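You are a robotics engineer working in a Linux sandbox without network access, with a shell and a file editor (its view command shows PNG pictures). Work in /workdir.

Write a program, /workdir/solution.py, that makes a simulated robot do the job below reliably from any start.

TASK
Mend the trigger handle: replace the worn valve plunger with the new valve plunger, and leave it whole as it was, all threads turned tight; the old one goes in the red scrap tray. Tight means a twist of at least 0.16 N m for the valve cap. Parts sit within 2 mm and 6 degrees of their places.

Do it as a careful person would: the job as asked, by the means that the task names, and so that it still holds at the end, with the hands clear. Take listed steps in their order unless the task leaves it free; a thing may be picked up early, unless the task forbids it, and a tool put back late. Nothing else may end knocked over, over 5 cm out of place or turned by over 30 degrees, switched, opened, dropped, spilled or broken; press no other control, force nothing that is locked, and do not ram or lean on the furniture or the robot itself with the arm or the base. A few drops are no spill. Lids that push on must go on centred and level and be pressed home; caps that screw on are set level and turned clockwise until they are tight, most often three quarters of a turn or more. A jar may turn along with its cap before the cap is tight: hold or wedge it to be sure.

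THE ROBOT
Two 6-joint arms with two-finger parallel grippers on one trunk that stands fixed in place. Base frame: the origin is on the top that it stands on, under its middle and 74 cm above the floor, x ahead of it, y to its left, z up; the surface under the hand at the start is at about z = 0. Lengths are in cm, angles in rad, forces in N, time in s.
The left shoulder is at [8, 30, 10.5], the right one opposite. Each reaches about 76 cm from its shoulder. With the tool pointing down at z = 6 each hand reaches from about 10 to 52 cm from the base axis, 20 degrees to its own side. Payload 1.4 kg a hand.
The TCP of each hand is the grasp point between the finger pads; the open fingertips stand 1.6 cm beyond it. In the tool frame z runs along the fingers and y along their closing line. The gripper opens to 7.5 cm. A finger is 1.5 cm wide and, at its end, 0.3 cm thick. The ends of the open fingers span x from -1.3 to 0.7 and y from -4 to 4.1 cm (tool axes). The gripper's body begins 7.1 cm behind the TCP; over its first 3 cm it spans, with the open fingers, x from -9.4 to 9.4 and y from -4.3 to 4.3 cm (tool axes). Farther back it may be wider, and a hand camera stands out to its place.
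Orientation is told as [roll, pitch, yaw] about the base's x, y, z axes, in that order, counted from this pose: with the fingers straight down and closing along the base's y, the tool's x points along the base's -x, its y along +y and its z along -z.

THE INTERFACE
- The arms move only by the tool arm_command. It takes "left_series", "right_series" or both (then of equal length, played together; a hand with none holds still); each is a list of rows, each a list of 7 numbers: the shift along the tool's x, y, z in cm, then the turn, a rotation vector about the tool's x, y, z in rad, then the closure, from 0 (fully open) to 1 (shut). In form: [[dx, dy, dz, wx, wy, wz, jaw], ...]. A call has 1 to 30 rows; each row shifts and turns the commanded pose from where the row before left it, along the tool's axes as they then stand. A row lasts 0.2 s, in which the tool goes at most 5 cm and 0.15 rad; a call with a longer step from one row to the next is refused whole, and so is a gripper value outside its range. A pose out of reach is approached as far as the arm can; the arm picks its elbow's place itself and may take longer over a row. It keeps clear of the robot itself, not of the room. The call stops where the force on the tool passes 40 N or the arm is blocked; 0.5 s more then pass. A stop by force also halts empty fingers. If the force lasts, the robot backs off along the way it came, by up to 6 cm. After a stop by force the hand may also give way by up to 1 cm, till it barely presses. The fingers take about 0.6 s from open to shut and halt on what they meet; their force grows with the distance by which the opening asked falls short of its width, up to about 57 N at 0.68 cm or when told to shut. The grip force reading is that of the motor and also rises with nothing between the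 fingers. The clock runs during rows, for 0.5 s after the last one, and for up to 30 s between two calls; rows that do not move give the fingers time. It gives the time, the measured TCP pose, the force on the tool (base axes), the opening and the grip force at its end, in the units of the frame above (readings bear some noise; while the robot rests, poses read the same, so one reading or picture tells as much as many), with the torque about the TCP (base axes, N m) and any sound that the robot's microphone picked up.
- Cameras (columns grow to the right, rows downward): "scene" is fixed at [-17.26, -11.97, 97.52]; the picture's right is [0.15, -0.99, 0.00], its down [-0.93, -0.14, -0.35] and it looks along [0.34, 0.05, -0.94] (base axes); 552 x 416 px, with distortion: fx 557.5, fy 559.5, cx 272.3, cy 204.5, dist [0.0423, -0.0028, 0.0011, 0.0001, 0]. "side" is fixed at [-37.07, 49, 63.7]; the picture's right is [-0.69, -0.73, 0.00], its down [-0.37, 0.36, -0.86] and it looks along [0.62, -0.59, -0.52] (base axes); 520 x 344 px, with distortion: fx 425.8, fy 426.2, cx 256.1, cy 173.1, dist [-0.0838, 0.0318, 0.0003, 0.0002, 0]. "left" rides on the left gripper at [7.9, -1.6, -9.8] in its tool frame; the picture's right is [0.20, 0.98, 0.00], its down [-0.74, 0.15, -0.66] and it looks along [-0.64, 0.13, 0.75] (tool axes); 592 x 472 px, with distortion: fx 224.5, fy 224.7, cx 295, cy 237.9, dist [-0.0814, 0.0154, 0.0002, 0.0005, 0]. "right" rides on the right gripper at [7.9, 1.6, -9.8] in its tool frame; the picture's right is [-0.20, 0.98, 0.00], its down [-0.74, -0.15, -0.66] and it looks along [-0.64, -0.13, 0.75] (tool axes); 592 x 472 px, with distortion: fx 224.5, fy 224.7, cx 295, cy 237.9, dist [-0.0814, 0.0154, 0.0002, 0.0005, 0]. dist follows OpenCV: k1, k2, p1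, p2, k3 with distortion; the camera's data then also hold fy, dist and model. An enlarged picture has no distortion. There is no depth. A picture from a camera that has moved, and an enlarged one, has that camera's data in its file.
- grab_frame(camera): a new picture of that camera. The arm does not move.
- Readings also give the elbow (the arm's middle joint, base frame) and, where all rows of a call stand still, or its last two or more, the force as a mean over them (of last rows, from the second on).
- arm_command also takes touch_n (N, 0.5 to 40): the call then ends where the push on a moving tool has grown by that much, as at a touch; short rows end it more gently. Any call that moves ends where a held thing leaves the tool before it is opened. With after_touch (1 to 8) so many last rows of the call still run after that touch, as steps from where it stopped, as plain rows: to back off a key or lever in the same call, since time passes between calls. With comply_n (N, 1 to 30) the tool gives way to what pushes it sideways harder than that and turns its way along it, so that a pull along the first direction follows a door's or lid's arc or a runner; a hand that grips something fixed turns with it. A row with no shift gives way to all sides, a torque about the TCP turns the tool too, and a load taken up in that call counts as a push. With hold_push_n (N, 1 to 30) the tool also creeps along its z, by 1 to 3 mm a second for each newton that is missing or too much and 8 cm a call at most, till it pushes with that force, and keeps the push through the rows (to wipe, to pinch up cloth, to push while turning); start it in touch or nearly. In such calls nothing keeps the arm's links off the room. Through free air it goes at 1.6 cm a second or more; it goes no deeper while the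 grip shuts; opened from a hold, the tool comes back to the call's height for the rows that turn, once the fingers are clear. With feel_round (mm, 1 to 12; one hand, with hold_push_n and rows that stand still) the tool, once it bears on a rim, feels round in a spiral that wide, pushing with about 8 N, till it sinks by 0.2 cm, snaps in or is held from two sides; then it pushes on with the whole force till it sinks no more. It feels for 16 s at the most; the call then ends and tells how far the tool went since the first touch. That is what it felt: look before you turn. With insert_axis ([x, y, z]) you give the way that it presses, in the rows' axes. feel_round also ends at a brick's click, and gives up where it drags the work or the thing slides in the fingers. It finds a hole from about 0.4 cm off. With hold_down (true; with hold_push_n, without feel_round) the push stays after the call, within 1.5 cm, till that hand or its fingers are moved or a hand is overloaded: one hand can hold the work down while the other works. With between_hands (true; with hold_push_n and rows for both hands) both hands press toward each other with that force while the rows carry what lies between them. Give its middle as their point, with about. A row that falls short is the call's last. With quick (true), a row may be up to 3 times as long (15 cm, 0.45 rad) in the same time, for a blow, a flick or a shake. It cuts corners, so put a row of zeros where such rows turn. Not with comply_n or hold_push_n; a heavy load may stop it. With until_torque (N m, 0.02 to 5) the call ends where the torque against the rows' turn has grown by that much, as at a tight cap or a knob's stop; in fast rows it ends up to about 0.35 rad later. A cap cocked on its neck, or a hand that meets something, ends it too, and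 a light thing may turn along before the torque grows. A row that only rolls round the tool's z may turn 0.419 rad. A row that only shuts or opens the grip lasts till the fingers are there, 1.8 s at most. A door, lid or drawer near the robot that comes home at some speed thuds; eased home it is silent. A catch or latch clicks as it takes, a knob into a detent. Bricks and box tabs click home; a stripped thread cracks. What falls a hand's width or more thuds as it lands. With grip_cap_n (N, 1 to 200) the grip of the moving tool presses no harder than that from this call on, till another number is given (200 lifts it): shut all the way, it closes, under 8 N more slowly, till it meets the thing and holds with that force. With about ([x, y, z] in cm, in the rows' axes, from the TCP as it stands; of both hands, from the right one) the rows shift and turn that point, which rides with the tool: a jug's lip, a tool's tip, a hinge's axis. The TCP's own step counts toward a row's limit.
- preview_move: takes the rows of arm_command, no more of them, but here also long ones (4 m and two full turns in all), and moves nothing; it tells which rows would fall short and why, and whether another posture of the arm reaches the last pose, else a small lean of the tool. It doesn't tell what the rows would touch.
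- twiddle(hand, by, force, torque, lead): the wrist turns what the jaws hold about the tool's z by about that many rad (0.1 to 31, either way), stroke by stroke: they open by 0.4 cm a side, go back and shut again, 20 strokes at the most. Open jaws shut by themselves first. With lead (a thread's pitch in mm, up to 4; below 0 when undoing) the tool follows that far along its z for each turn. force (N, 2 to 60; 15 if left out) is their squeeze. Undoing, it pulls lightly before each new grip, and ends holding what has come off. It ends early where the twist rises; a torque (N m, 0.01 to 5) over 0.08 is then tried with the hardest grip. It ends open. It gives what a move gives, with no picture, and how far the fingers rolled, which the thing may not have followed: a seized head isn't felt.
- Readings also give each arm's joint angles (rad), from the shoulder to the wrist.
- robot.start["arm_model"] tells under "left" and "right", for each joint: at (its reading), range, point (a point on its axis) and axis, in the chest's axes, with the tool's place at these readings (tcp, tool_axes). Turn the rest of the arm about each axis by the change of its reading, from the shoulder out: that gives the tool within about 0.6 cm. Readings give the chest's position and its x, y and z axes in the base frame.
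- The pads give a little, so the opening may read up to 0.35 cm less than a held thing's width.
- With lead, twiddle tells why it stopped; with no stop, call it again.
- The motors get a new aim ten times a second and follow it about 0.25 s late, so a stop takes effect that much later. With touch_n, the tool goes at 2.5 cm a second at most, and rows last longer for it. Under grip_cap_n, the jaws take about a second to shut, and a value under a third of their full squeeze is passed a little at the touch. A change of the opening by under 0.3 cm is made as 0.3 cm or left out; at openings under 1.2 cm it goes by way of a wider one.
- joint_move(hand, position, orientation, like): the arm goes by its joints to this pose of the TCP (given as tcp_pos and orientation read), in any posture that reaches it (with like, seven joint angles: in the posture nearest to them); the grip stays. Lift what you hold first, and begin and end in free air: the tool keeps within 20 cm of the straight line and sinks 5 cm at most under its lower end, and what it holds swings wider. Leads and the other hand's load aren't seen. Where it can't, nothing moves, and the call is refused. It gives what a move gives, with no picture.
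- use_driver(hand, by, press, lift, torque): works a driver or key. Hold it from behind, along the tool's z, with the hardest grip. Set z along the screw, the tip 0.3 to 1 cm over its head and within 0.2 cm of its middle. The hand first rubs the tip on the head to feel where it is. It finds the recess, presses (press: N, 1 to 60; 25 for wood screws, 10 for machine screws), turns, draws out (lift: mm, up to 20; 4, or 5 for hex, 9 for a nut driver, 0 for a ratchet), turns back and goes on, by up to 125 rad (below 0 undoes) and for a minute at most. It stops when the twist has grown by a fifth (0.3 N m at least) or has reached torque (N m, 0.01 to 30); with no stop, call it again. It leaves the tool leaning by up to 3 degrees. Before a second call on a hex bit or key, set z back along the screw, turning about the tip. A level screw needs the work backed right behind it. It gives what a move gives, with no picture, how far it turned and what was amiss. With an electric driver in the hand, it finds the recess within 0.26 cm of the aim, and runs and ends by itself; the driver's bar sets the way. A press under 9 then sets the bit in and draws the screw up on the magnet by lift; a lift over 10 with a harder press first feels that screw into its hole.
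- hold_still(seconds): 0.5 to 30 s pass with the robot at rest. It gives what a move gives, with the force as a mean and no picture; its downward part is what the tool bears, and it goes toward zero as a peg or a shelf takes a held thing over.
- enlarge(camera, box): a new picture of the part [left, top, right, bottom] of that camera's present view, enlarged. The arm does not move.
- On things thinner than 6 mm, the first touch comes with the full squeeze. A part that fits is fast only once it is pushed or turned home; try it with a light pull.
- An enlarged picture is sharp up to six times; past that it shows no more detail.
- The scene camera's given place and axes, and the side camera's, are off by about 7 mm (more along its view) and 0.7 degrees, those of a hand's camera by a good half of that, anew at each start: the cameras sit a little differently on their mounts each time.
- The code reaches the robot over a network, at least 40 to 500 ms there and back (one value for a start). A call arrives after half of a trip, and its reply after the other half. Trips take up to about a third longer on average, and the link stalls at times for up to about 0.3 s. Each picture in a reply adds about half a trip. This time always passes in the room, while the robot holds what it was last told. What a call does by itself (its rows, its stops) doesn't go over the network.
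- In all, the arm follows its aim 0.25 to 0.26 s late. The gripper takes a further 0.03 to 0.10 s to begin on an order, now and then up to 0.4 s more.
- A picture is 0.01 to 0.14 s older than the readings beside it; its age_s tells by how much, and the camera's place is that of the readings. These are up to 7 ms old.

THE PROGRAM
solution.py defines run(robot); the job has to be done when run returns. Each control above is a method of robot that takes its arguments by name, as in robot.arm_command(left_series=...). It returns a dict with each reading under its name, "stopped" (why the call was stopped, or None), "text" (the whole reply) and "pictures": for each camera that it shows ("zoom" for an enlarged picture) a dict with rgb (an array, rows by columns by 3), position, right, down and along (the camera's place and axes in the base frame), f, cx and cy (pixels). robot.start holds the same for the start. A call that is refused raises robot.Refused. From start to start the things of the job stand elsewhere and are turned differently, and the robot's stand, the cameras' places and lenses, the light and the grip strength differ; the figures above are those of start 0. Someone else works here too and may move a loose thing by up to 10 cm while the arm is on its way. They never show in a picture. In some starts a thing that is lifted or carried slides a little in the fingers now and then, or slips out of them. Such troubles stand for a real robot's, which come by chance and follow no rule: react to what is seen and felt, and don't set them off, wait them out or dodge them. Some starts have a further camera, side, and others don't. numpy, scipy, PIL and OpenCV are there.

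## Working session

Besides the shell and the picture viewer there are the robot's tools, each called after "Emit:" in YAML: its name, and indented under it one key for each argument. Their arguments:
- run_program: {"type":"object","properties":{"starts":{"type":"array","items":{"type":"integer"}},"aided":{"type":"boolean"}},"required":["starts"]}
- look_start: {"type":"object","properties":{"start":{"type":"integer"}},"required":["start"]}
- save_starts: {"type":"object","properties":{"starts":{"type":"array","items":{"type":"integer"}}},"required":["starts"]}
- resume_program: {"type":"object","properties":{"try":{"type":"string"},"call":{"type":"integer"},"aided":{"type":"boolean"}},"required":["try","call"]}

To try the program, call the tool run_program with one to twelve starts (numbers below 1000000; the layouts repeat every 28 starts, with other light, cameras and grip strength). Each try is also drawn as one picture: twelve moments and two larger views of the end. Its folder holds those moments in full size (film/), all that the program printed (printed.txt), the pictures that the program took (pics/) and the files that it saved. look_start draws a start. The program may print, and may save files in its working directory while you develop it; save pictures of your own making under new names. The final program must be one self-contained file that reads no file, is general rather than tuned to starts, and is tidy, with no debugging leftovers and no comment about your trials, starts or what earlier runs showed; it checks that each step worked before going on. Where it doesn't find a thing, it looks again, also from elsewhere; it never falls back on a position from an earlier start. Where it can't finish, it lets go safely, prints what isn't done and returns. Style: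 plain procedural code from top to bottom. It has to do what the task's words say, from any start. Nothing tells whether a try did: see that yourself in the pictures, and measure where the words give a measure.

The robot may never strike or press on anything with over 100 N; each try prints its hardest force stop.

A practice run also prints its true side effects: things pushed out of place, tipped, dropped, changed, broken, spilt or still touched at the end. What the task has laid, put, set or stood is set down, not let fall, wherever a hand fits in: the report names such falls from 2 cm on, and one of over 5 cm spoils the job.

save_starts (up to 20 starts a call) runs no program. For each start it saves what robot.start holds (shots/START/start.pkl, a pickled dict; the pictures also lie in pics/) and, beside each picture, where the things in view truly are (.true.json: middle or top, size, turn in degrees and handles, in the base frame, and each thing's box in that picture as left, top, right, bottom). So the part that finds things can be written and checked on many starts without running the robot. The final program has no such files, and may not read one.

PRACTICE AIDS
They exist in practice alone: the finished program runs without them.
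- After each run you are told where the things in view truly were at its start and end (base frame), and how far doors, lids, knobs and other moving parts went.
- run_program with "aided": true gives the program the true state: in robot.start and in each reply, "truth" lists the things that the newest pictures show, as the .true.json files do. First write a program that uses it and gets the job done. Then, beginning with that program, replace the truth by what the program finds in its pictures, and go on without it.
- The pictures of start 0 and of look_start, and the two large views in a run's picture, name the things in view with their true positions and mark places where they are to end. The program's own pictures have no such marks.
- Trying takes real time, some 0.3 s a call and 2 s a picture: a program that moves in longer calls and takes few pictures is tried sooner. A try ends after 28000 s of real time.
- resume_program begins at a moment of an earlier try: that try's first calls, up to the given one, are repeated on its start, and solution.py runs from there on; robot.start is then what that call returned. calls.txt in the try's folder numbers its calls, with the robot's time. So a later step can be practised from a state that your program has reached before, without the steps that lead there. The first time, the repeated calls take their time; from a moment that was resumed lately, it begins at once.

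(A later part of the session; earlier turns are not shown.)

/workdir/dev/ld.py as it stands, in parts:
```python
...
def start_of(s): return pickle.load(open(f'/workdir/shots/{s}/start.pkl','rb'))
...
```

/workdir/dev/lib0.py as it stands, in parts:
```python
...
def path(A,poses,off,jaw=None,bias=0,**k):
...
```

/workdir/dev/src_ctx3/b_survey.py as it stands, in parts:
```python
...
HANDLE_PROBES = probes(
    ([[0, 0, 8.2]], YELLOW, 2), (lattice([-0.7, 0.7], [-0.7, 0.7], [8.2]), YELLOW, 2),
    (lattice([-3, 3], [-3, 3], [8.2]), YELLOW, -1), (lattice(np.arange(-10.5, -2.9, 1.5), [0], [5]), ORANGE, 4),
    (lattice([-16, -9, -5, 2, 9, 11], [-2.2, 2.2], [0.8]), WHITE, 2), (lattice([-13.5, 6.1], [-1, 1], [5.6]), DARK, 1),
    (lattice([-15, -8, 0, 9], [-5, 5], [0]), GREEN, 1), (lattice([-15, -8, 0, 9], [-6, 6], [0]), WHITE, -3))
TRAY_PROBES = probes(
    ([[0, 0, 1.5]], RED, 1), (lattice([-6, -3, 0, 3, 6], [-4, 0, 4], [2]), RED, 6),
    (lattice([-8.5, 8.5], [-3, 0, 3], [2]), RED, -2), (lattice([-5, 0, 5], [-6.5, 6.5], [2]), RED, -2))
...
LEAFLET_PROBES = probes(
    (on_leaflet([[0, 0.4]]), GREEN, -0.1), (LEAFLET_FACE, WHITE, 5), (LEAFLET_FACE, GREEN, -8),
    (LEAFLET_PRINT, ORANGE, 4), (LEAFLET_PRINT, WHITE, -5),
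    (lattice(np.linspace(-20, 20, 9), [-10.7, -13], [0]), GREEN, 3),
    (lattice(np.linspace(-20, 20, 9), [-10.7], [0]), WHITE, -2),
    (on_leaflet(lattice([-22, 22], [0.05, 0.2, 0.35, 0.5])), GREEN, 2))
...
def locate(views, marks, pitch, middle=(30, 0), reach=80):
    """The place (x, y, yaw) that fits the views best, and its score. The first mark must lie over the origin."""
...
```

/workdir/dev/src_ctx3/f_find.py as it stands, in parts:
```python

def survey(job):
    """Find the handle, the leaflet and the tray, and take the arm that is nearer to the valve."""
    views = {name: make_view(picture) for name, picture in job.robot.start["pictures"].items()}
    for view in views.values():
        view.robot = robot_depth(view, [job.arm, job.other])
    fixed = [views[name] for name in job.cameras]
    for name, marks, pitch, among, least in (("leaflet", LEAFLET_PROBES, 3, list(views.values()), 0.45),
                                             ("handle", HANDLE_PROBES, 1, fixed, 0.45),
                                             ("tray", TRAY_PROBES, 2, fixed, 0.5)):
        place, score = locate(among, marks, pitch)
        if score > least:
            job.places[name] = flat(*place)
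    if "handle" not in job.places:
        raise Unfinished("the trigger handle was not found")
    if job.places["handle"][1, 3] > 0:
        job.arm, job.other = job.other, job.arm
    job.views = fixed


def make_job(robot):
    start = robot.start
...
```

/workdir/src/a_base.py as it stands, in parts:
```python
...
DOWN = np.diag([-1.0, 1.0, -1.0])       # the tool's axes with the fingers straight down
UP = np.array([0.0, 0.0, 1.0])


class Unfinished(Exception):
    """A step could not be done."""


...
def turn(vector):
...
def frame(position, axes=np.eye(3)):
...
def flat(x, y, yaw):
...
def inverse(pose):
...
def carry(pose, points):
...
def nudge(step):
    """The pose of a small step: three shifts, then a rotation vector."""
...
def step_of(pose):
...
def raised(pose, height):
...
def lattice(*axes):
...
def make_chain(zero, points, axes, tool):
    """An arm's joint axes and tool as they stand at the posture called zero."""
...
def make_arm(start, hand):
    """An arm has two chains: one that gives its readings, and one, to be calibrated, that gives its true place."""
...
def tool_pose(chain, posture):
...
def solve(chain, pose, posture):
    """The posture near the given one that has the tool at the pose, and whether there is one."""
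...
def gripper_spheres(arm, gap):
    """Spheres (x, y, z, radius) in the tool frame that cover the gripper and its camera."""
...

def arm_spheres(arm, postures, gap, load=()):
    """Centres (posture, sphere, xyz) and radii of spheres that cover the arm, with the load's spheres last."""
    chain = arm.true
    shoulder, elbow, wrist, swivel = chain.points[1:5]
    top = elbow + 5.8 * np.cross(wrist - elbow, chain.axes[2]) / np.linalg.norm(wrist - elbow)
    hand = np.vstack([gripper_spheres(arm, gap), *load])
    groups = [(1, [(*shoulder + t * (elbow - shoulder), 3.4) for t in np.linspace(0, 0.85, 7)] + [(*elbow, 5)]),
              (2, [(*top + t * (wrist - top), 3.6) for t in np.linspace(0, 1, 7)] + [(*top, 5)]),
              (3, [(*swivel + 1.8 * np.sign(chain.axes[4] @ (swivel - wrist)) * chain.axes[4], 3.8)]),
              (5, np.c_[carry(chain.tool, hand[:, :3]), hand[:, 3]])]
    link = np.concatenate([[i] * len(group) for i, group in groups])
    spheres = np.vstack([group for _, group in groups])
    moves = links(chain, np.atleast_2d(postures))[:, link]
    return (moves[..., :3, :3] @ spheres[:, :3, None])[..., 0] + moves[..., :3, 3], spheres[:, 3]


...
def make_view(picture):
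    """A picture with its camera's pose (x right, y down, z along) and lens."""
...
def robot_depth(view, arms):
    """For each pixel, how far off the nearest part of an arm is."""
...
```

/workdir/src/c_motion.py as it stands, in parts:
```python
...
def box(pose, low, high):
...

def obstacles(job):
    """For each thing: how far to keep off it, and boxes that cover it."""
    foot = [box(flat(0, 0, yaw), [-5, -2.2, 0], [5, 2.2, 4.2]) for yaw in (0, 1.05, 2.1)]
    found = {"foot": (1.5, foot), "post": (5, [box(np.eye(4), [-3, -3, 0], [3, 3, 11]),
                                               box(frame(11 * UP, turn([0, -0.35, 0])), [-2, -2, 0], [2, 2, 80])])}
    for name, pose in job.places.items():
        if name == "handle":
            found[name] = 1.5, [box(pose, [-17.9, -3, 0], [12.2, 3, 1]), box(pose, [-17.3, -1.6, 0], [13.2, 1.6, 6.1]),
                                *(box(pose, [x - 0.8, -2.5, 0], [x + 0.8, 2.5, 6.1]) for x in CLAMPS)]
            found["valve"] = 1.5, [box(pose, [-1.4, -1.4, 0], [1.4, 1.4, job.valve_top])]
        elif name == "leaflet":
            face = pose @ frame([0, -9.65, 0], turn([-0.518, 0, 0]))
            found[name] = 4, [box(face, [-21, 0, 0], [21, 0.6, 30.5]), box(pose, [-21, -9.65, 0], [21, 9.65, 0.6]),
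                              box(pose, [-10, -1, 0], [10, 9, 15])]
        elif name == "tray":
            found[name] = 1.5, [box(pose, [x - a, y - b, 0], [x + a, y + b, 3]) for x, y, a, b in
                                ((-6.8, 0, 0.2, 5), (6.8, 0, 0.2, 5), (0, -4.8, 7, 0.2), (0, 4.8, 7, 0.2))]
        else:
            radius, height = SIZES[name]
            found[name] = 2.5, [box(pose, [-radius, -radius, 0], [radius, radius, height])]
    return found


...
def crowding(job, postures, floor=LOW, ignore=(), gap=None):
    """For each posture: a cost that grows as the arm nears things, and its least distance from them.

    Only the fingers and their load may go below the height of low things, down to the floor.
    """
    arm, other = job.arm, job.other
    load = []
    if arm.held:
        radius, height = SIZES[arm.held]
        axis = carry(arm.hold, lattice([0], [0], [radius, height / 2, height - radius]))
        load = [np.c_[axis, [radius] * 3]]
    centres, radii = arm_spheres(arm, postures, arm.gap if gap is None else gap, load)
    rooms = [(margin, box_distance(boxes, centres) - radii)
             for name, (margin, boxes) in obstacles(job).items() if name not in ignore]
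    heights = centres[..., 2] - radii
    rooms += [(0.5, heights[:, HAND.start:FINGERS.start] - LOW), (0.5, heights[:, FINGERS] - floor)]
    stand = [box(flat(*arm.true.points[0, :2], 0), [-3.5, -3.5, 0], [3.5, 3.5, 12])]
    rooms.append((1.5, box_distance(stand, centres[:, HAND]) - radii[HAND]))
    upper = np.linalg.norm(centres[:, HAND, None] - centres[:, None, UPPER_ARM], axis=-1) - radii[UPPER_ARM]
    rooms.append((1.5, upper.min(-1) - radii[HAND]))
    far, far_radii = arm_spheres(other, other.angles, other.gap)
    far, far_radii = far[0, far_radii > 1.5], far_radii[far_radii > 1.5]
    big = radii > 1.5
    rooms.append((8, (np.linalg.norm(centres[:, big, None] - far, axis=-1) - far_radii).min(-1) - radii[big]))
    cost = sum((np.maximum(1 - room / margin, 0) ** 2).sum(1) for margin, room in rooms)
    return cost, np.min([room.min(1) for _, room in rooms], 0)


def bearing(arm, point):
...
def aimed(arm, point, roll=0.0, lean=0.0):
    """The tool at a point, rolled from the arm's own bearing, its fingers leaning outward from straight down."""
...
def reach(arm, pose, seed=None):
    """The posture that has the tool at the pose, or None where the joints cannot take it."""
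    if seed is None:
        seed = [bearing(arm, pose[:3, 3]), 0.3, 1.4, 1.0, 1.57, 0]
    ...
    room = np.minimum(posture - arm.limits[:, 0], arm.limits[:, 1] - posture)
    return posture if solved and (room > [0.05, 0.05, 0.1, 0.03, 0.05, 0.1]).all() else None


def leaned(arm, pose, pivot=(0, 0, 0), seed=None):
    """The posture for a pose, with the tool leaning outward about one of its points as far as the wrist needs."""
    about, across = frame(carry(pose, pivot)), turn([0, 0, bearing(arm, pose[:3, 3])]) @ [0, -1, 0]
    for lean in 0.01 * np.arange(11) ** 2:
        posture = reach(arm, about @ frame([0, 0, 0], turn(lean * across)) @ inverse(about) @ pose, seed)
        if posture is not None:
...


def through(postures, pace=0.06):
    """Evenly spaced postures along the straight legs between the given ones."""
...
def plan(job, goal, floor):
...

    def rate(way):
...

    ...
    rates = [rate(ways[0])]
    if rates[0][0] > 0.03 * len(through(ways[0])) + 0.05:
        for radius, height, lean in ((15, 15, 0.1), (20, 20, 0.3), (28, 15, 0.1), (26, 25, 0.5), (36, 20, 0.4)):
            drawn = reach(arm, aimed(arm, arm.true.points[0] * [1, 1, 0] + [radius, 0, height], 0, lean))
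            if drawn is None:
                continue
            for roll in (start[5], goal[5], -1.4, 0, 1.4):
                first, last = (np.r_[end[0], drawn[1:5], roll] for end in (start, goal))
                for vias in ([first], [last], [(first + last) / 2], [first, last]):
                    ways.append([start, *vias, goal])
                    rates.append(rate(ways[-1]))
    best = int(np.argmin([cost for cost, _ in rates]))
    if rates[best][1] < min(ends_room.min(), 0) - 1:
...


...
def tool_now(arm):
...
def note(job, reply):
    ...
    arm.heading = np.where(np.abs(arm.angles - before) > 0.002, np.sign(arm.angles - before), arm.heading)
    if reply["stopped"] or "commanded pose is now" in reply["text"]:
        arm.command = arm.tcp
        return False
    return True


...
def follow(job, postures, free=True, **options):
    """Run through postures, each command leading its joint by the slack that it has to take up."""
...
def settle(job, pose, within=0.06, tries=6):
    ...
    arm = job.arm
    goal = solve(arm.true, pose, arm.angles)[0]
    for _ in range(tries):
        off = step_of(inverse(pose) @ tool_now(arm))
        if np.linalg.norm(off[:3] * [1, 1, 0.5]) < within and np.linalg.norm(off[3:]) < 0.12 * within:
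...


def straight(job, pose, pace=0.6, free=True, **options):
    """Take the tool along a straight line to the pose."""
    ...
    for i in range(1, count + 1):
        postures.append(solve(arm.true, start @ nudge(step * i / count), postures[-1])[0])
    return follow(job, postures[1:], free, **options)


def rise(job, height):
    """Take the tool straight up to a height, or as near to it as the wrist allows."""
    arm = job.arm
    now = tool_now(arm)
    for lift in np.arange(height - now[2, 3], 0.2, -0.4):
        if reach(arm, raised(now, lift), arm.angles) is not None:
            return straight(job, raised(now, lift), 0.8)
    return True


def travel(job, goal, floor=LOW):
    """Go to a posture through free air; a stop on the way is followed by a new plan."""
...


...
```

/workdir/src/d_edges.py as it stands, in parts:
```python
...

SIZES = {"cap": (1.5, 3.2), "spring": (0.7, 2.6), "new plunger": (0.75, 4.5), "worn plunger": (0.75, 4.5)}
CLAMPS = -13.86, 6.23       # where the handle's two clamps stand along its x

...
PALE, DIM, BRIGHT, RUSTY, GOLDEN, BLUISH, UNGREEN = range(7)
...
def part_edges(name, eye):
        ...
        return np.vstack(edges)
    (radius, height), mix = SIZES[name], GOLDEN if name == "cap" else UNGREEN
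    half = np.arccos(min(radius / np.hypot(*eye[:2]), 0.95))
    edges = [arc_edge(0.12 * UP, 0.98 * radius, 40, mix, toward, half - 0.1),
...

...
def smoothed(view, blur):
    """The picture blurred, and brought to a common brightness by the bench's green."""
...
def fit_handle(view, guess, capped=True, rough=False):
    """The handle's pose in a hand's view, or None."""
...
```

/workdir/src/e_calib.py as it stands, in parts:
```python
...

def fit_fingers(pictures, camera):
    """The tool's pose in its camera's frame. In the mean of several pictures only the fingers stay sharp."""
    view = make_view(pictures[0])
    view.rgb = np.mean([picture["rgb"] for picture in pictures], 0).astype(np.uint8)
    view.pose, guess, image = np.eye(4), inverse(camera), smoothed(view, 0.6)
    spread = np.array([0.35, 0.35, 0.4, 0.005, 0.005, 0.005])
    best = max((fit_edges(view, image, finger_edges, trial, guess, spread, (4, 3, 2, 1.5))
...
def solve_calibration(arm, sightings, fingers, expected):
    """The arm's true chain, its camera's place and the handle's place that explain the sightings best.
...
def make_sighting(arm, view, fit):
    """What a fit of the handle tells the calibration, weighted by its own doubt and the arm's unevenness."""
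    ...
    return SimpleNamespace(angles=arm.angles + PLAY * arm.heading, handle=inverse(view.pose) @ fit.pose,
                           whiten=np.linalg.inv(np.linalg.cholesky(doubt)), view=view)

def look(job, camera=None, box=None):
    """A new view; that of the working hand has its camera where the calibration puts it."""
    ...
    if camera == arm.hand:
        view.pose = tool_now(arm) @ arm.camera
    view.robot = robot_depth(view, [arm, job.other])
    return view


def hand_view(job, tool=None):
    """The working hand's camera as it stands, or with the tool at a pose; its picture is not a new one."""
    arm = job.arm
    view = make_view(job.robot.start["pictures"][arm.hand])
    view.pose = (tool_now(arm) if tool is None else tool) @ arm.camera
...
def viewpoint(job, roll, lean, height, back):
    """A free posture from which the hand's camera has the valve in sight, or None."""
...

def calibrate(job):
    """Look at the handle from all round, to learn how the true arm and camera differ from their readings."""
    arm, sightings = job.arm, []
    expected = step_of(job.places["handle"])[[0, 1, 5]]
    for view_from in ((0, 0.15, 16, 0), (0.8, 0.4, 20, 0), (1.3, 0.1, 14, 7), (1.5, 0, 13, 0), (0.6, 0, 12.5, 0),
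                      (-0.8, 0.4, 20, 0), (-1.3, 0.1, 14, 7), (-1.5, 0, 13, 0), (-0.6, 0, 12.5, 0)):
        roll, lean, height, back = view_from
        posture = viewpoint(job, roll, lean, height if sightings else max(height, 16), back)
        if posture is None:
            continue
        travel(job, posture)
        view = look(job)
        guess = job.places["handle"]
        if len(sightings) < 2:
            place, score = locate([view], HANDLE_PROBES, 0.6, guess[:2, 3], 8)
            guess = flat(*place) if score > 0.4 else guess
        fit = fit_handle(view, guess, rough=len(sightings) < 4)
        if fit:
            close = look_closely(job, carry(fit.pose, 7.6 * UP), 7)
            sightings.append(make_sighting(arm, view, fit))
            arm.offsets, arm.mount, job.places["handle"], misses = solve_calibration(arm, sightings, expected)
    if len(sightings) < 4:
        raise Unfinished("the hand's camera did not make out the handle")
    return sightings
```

View /workdir/dev/m.png

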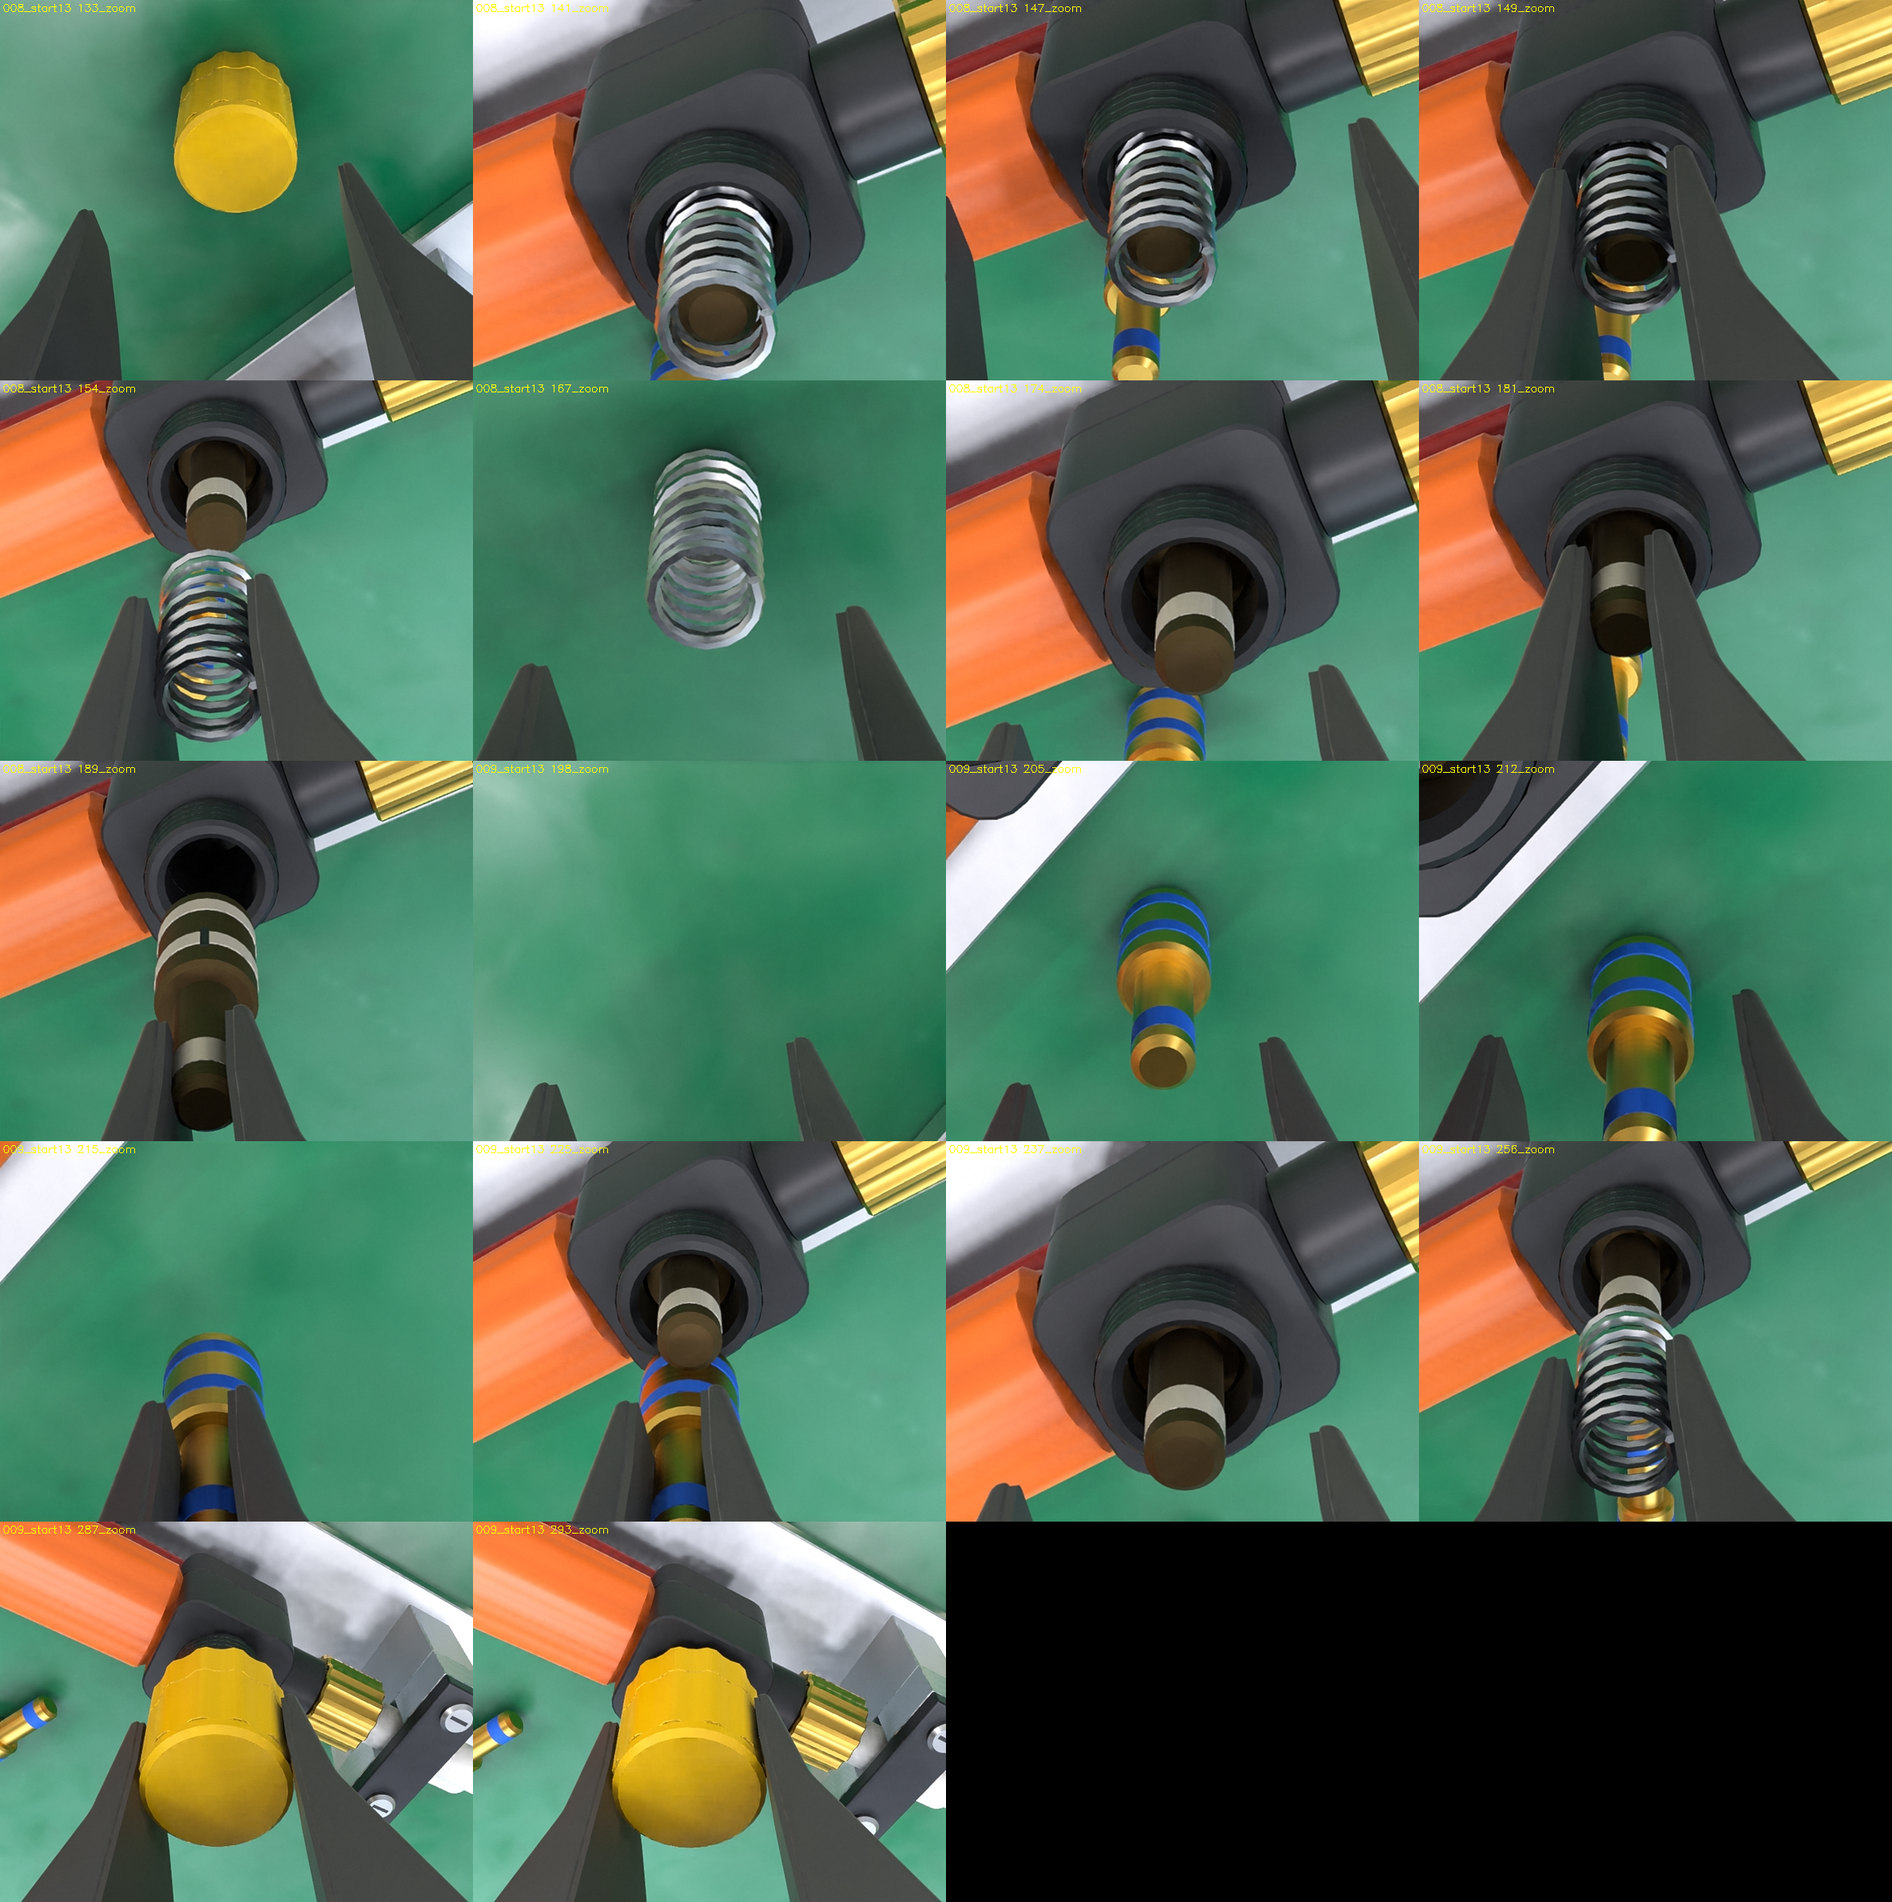

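```bash
cd /workdir; rm -f dev/D.pkl dev/D2.pkl dev/D3.pkl; python - <<'E'
import re
def sub(f,a,b,n=1):
    s=open(f).read();assert s.count(a)>=1,(f,a);open(f,'w').write(s.replace(a,b))
# ---- base
sub('src/a_base.py','''class Unfinished(Exception):
    """A step could not be done."""
''','''PAD = np.array([0.0, 0.0, 1.0])         # the middle of the finger pads in the tool frame
NECK = 6.85                             # the height of the valve's mouth

# Each part's size, the height of its foot in the valve, and where, how wide and how hard it is gripped.
PLUNGER = SimpleNamespace(radius=0.75, height=4.5, seat=4.0, grip=3.85, width=0.8, force=30)
PARTS = {"cap": SimpleNamespace(radius=1.5, height=3.2, seat=6.6, grip=1.9, width=2.92, force=35),
         "spring": SimpleNamespace(radius=0.7, height=2.6, seat=6.2, grip=1.9, width=1.3, force=12),
         "new plunger": PLUNGER, "worn plunger": PLUNGER}


class Unfinished(Exception):
    """A step could not be done."""


class Slipped(Unfinished):
    """The part has left the fingers."""
''')
sub('src/a_base.py','''UP = np.array([0.0, 0.0, 1.0])


PAD''','''UP = np.array([0.0, 0.0, 1.0])
PAD''')
sub('src/a_base.py','''def arm_spheres(arm, postures, gap, load=()):
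    """Centres (posture, sphere, xyz) and radii of spheres that cover the arm, with the load's spheres last."""
''','''def arm_spheres(arm, postures, gap):
    """Centres (posture, sphere, xyz) and radii of spheres that cover the arm and, last, what it holds."""
''')
sub('src/a_base.py','''    hand = np.vstack([gripper_spheres(arm, gap), *load])
''','''    hand = gripper_spheres(arm, gap)
    if arm.held:
        part = PARTS[arm.held]
        axis = carry(arm.hold, lattice([0], [0], np.linspace(part.radius, part.height - part.radius, 3)))
        hand = np.vstack([hand, np.c_[axis, [part.radius] * 3]])
''')
# ---- motion
sub('src/c_motion.py','''    load = []
    if arm.held:
        radius, height = SIZES[arm.held]
        axis = carry(arm.hold, lattice([0], [0], [radius, height / 2, height - radius]))
        load = [np.c_[axis, [radius] * 3]]
    centres, radii = arm_spheres(arm, postures, arm.gap if gap is None else gap, load)
''','''    centres, radii = arm_spheres(arm, postures, arm.gap if gap is None else gap)
''')
sub('src/c_motion.py','''            radius, height = SIZES[name]
            found[name] = 2.5, [box(pose, [-radius, -radius, 0], [radius, radius, height])]
''','''            radius, height = PARTS[name].radius, PARTS[name].height
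            found[name] = 2.5, [box(pose, [-radius, -radius, 0], [radius, radius, height])]
''')
sub('src/c_motion.py','job.valve_top]','valve_top(job)]')
sub('src/c_motion.py','''def obstacles(job):''','''def valve_top(job):
    return max([NECK] + [PARTS[name].seat + PARTS[name].height for name in job.stack])


def obstacles(job):''')
sub('src/c_motion.py','''def leaned(arm, pose, pivot=(0, 0, 0), seed=None):
    """The posture for a pose, with the tool leaning outward about one of its points as far as the wrist needs."""
    about, across = frame(carry(pose, pivot)), turn([0, 0, bearing(arm, pose[:3, 3])]) @ [0, -1, 0]
    for lean in 0.01 * np.arange(11) ** 2:
''','''def leaned(arm, pose, seed=None):
    """The posture for a pose, with the tool leaning outward about its load's foot as far as the wrist needs."""
    about = frame(carry(pose, arm.hold[:3, 3] if arm.held else PAD))
    across = turn([0, 0, bearing(arm, pose[:3, 3])]) @ [0, -1, 0]
    for lean in 0.004 * np.arange(17) ** 2:
''')
sub('src/c_motion.py','''    if rates[0][0] > 0.03 * len(through(ways[0])) + 0.05:
''','''    if rates[0][0] > 0.03 * len(through(ways[0])) + 0.05:
        for lift in (2, 4, 7):
            first, last = (leaned(arm, raised(tool_pose(arm.true, end), lift), end) for end in (start, goal))
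            ways += [[start, *vias, goal] for vias in ([first], [last], [first, last])
                     if all(via is not None for via in vias)]
''')
sub('src/c_motion.py','''                for vias in ([first], [last], [(first + last) / 2], [first, last]):
                    ways.append([start, *vias, goal])
                    rates.append(rate(ways[-1]))
''','''                ways += [[start, *vias, goal] for vias in ([first], [last], [(first + last) / 2], [first, last])]
        rates += [rate(way) for way in ways[1:]]
''')
sub('src/c_motion.py','''    if reply["stopped"] or "commanded pose is now" in reply["text"]:
        arm.command = arm.tcp
        return False
    return True
''','''    stopped = bool(reply["stopped"]) or "commanded pose is now" in reply["text"]
    if stopped:
        arm.command = arm.tcp
    if arm.held and arm.gap < 0.5 * PARTS[arm.held].width:
        name, arm.held = arm.held, None
        raise Slipped(f"the {name} slipped out of the fingers")
    return not stopped
''')
sub('src/c_motion.py','''    goal = solve(arm.true, pose, arm.angles)[0]
    for _ in range(tries):
''','''    goal = leaned(arm, pose, arm.angles)
    if goal is None:
        return np.inf
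    pose = tool_pose(arm.true, goal)
    for _ in range(tries):
''')
sub('src/c_motion.py','''        postures.append(solve(arm.true, start @ nudge(step * i / count), postures[-1])[0])
    return follow(job, postures[1:], free, **options)
''','''        posture = leaned(arm, start @ nudge(step * i / count), postures[-1])
        if posture is not None:
            postures.append(posture)
    return len(postures) > 1 and follow(job, postures[1:], free, **options)
''')
s=open('src/c_motion.py').read()
i=s.index('def rise(');j=s.index('def travel(')
s=s[:i]+'''def rise(job, height):
    """Take the tool straight up till its fingertips, and what it holds, are at a height."""
    arm = job.arm
    now = tool_now(arm)
    lowest = min(carry(now, [0, 0, 1.6])[2], (now @ arm.hold)[2, 3] if arm.held else np.inf)
    if lowest < height - 0.2:
        straight(job, raised(now, height - lowest))


'''+s[j:]
open('src/c_motion.py','w').write(s)
# ---- edges
sub('src/d_edges.py','''SIZES = {"cap": (1.5, 3.2), "spring": (0.7, 2.6), "new plunger": (0.75, 4.5), "worn plunger": (0.75, 4.5)}
''','')
sub('src/d_edges.py','''    (radius, height), mix = SIZES[name], GOLDEN if name == "cap" else UNGREEN
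''','''    radius, height, mix = PARTS[name].radius, PARTS[name].height, GOLDEN if name == "cap" else UNGREEN
''')
sub('src/d_edges.py','''else None



def fit_part''','''else None


def fit_part''')
# ---- calib
sub('src/e_calib.py','''        view.pose = tool_now(arm) @ arm.camera
    view.robot = robot_depth(view, [arm, job.other])
    return view
''','''        view.pose = tool_now(arm) @ arm.camera
    else:
        view.pose = job.shift @ view.pose
    if box is None:
        view.robot = robot_depth(view, [arm, job.other])
    else:
        view.grip = arm.camera, arm.gap
    return view
''')
sub('src/e_calib.py','''def fit_fingers(pictures, camera):
    """The tool's pose in its camera's frame. In the mean of several pictures only the fingers stay sharp."""
    view = make_view(pictures[0])
    view.rgb = np.mean([picture["rgb"] for picture in pictures], 0).astype(np.uint8)
    view.pose, guess, image = np.eye(4), inverse(camera), smoothed(view, 0.6)
''','''def fit_fingers(picture, views, camera):
    """The tool's pose in its camera's frame. In the mean of several pictures only the fingers stay sharp."""
    view = make_view(picture)
    view.rgb = np.mean([view.rgb] + [other.rgb for other in views], 0).astype(np.uint8)
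    view.pose, guess, image = np.eye(4), inverse(camera), smoothed(view, 0.6)
''')
s=open('src/e_calib.py').read()
i=s.index('def calibrate(')
s=s[:i]+'''def calibrate(job):
    """Look at the handle from all round, to learn how the true arm and camera differ from their readings."""
    arm, surveyed, mount = job.arm, job.places["handle"], job.arm.camera
    sightings, views, postures = [], [], []
    for roll, lean, height, back in ((0, 0.15, 16, 0), (0.8, 0.4, 20, 0), (1.3, 0.1, 14, 7), (1.5, 0, 13, 0),
                                     (0.6, 0, 12.5, 0), (-0.8, 0.4, 20, 0), (-1.3, 0.1, 14, 7), (-1.5, 0, 13, 0),
                                     (-0.6, 0, 12.5, 0)):
        posture = viewpoint(job, roll, lean, height if sightings else max(height, 16), back)
        if posture is None:
            continue
        travel(job, posture)
        view, guess = look(job), job.places["handle"]
        views.append(view)
        postures.append(arm.angles)
        if len(sightings) < 2:
            place, score = locate([view], HANDLE_PROBES, 0.6, guess[:2, 3], 8)
            guess = flat(*place) if score > 0.4 else guess
        fit = fit_handle(view, guess, rough=len(sightings) < 4)
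        if fit:
            sightings.append(make_sighting(arm, view, fit))
            fingers = fit_fingers(job.robot.start["pictures"][arm.hand], views, mount)
            arm.true, arm.camera, job.places["handle"], job.misses = solve_calibration(
                arm, sightings, fingers, step_of(surveyed)[[0, 1, 5]])
    if len(sightings) < 4:
        raise Unfinished("the hand's camera did not make out the handle")
    job.shift = frame(job.places["handle"][:3, 3] - surveyed[:3, 3])
    job.places.update({name: job.shift @ pose for name, pose in job.places.items() if name != "handle"})
    for view in job.views:
        view.pose = job.shift @ view.pose
    for view, posture in zip(views, postures):
        view.pose = tool_pose(arm.true, posture) @ arm.camera
    job.views += views
'''
s=s.replace('''np.linalg.inv(np.linalg.cholesky(doubt)), view=view)''','''np.linalg.inv(np.linalg.cholesky(doubt)))''')
open('src/e_calib.py','w').write(s)
sub('src/f_find.py','''    radius, height = SIZES[name]
''','''    radius, height = PARTS[name].radius, PARTS[name].height
''')
open('src/b_survey.py','a').write('''

def survey(job):
    """Find the handle, the leaflet and the tray, and take the arm that is nearer to the valve."""
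    views = {name: make_view(picture) for name, picture in job.robot.start["pictures"].items()}
    for view in views.values():
        view.robot = robot_depth(view, [job.arm, job.other])
    fixed = [views[name] for name in job.cameras]
    for name, marks, pitch, among, least in (("leaflet", LEAFLET_PROBES, 3, list(views.values()), 0.45),
                                             ("handle", HANDLE_PROBES, 1, fixed, 0.45),
                                             ("tray", TRAY_PROBES, 2, fixed, 0.5)):
        place, score = locate(among, marks, pitch)
        if score > least:
            job.places[name] = flat(*place)
    if "handle" not in job.places:
        raise Unfinished("the trigger handle was not found")
    if job.places["handle"][1, 3] > 0:
        job.arm, job.other = job.other, job.arm
    job.views = fixed
''')
E
python - <<'E'
import sys;sys.path.insert(0,'/workdir/dev')
from ld import *
st=start_of(0);a=make_arm(st,'right');print(a.limits)
for r in (10,13,20,25,30,34,40,46,52):
    out=[]
    for off in (-.1,0,.1):
        a.true=make_chain(a.read.zero-np.array([0,0,0,off,0,0]),a.read.points,a.read.axes,a.read.tool)
        zs=[z for z in np.arange(2,25,.25) if reach(a,aimed(a,np.array([6+r,-30,z]))) is not None]
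        out.append((min(zs),max(zs)) if zs else None)
    print(r,out)
E
```

```text
[[-2.58  3.02]
 [-1.54  2.06]
 [ 0.03  3.05]
 [-1.54  1.54]
 [ 0.03  3.11]
 [-2.06  2.06]]
10 [(np.float64(2.0), np.float64(11.25)), (np.float64(2.0), np.float64(14.0)), (np.float64(2.0), np.float64(16.75))]
13 [(np.float64(2.0), np.float64(12.75)), (np.float64(2.0), np.float64(15.5)), (np.float64(2.0), np.float64(18.0))]
20 [(np.float64(2.0), np.float64(14.5)), (np.float64(2.0), np.float64(17.0)), (np.float64(2.0), np.float64(19.5))]
25 [(np.float64(2.0), np.float64(14.5)), (np.float64(2.0), np.float64(17.0)), (np.float64(2.0), np.float64(19.5))]
30 [(np.float64(2.0), np.float64(13.5)), (np.float64(2.0), np.float64(16.0)), (np.float64(2.0), np.float64(18.25))]
34 [(np.float64(2.0), np.float64(12.0)), (np.float64(2.0), np.float64(14.5)), (np.float64(2.0), np.float64(16.75))]
40 [(np.float64(2.0), np.float64(8.25)), (np.float64(2.0), np.float64(10.5)), (np.float64(2.0), np.float64(12.5))]
46 [None, (np.float64(2.0), np.float64(2.75)), (np.float64(2.0), np.float64(4.0))]
52 [None, None, None]
```

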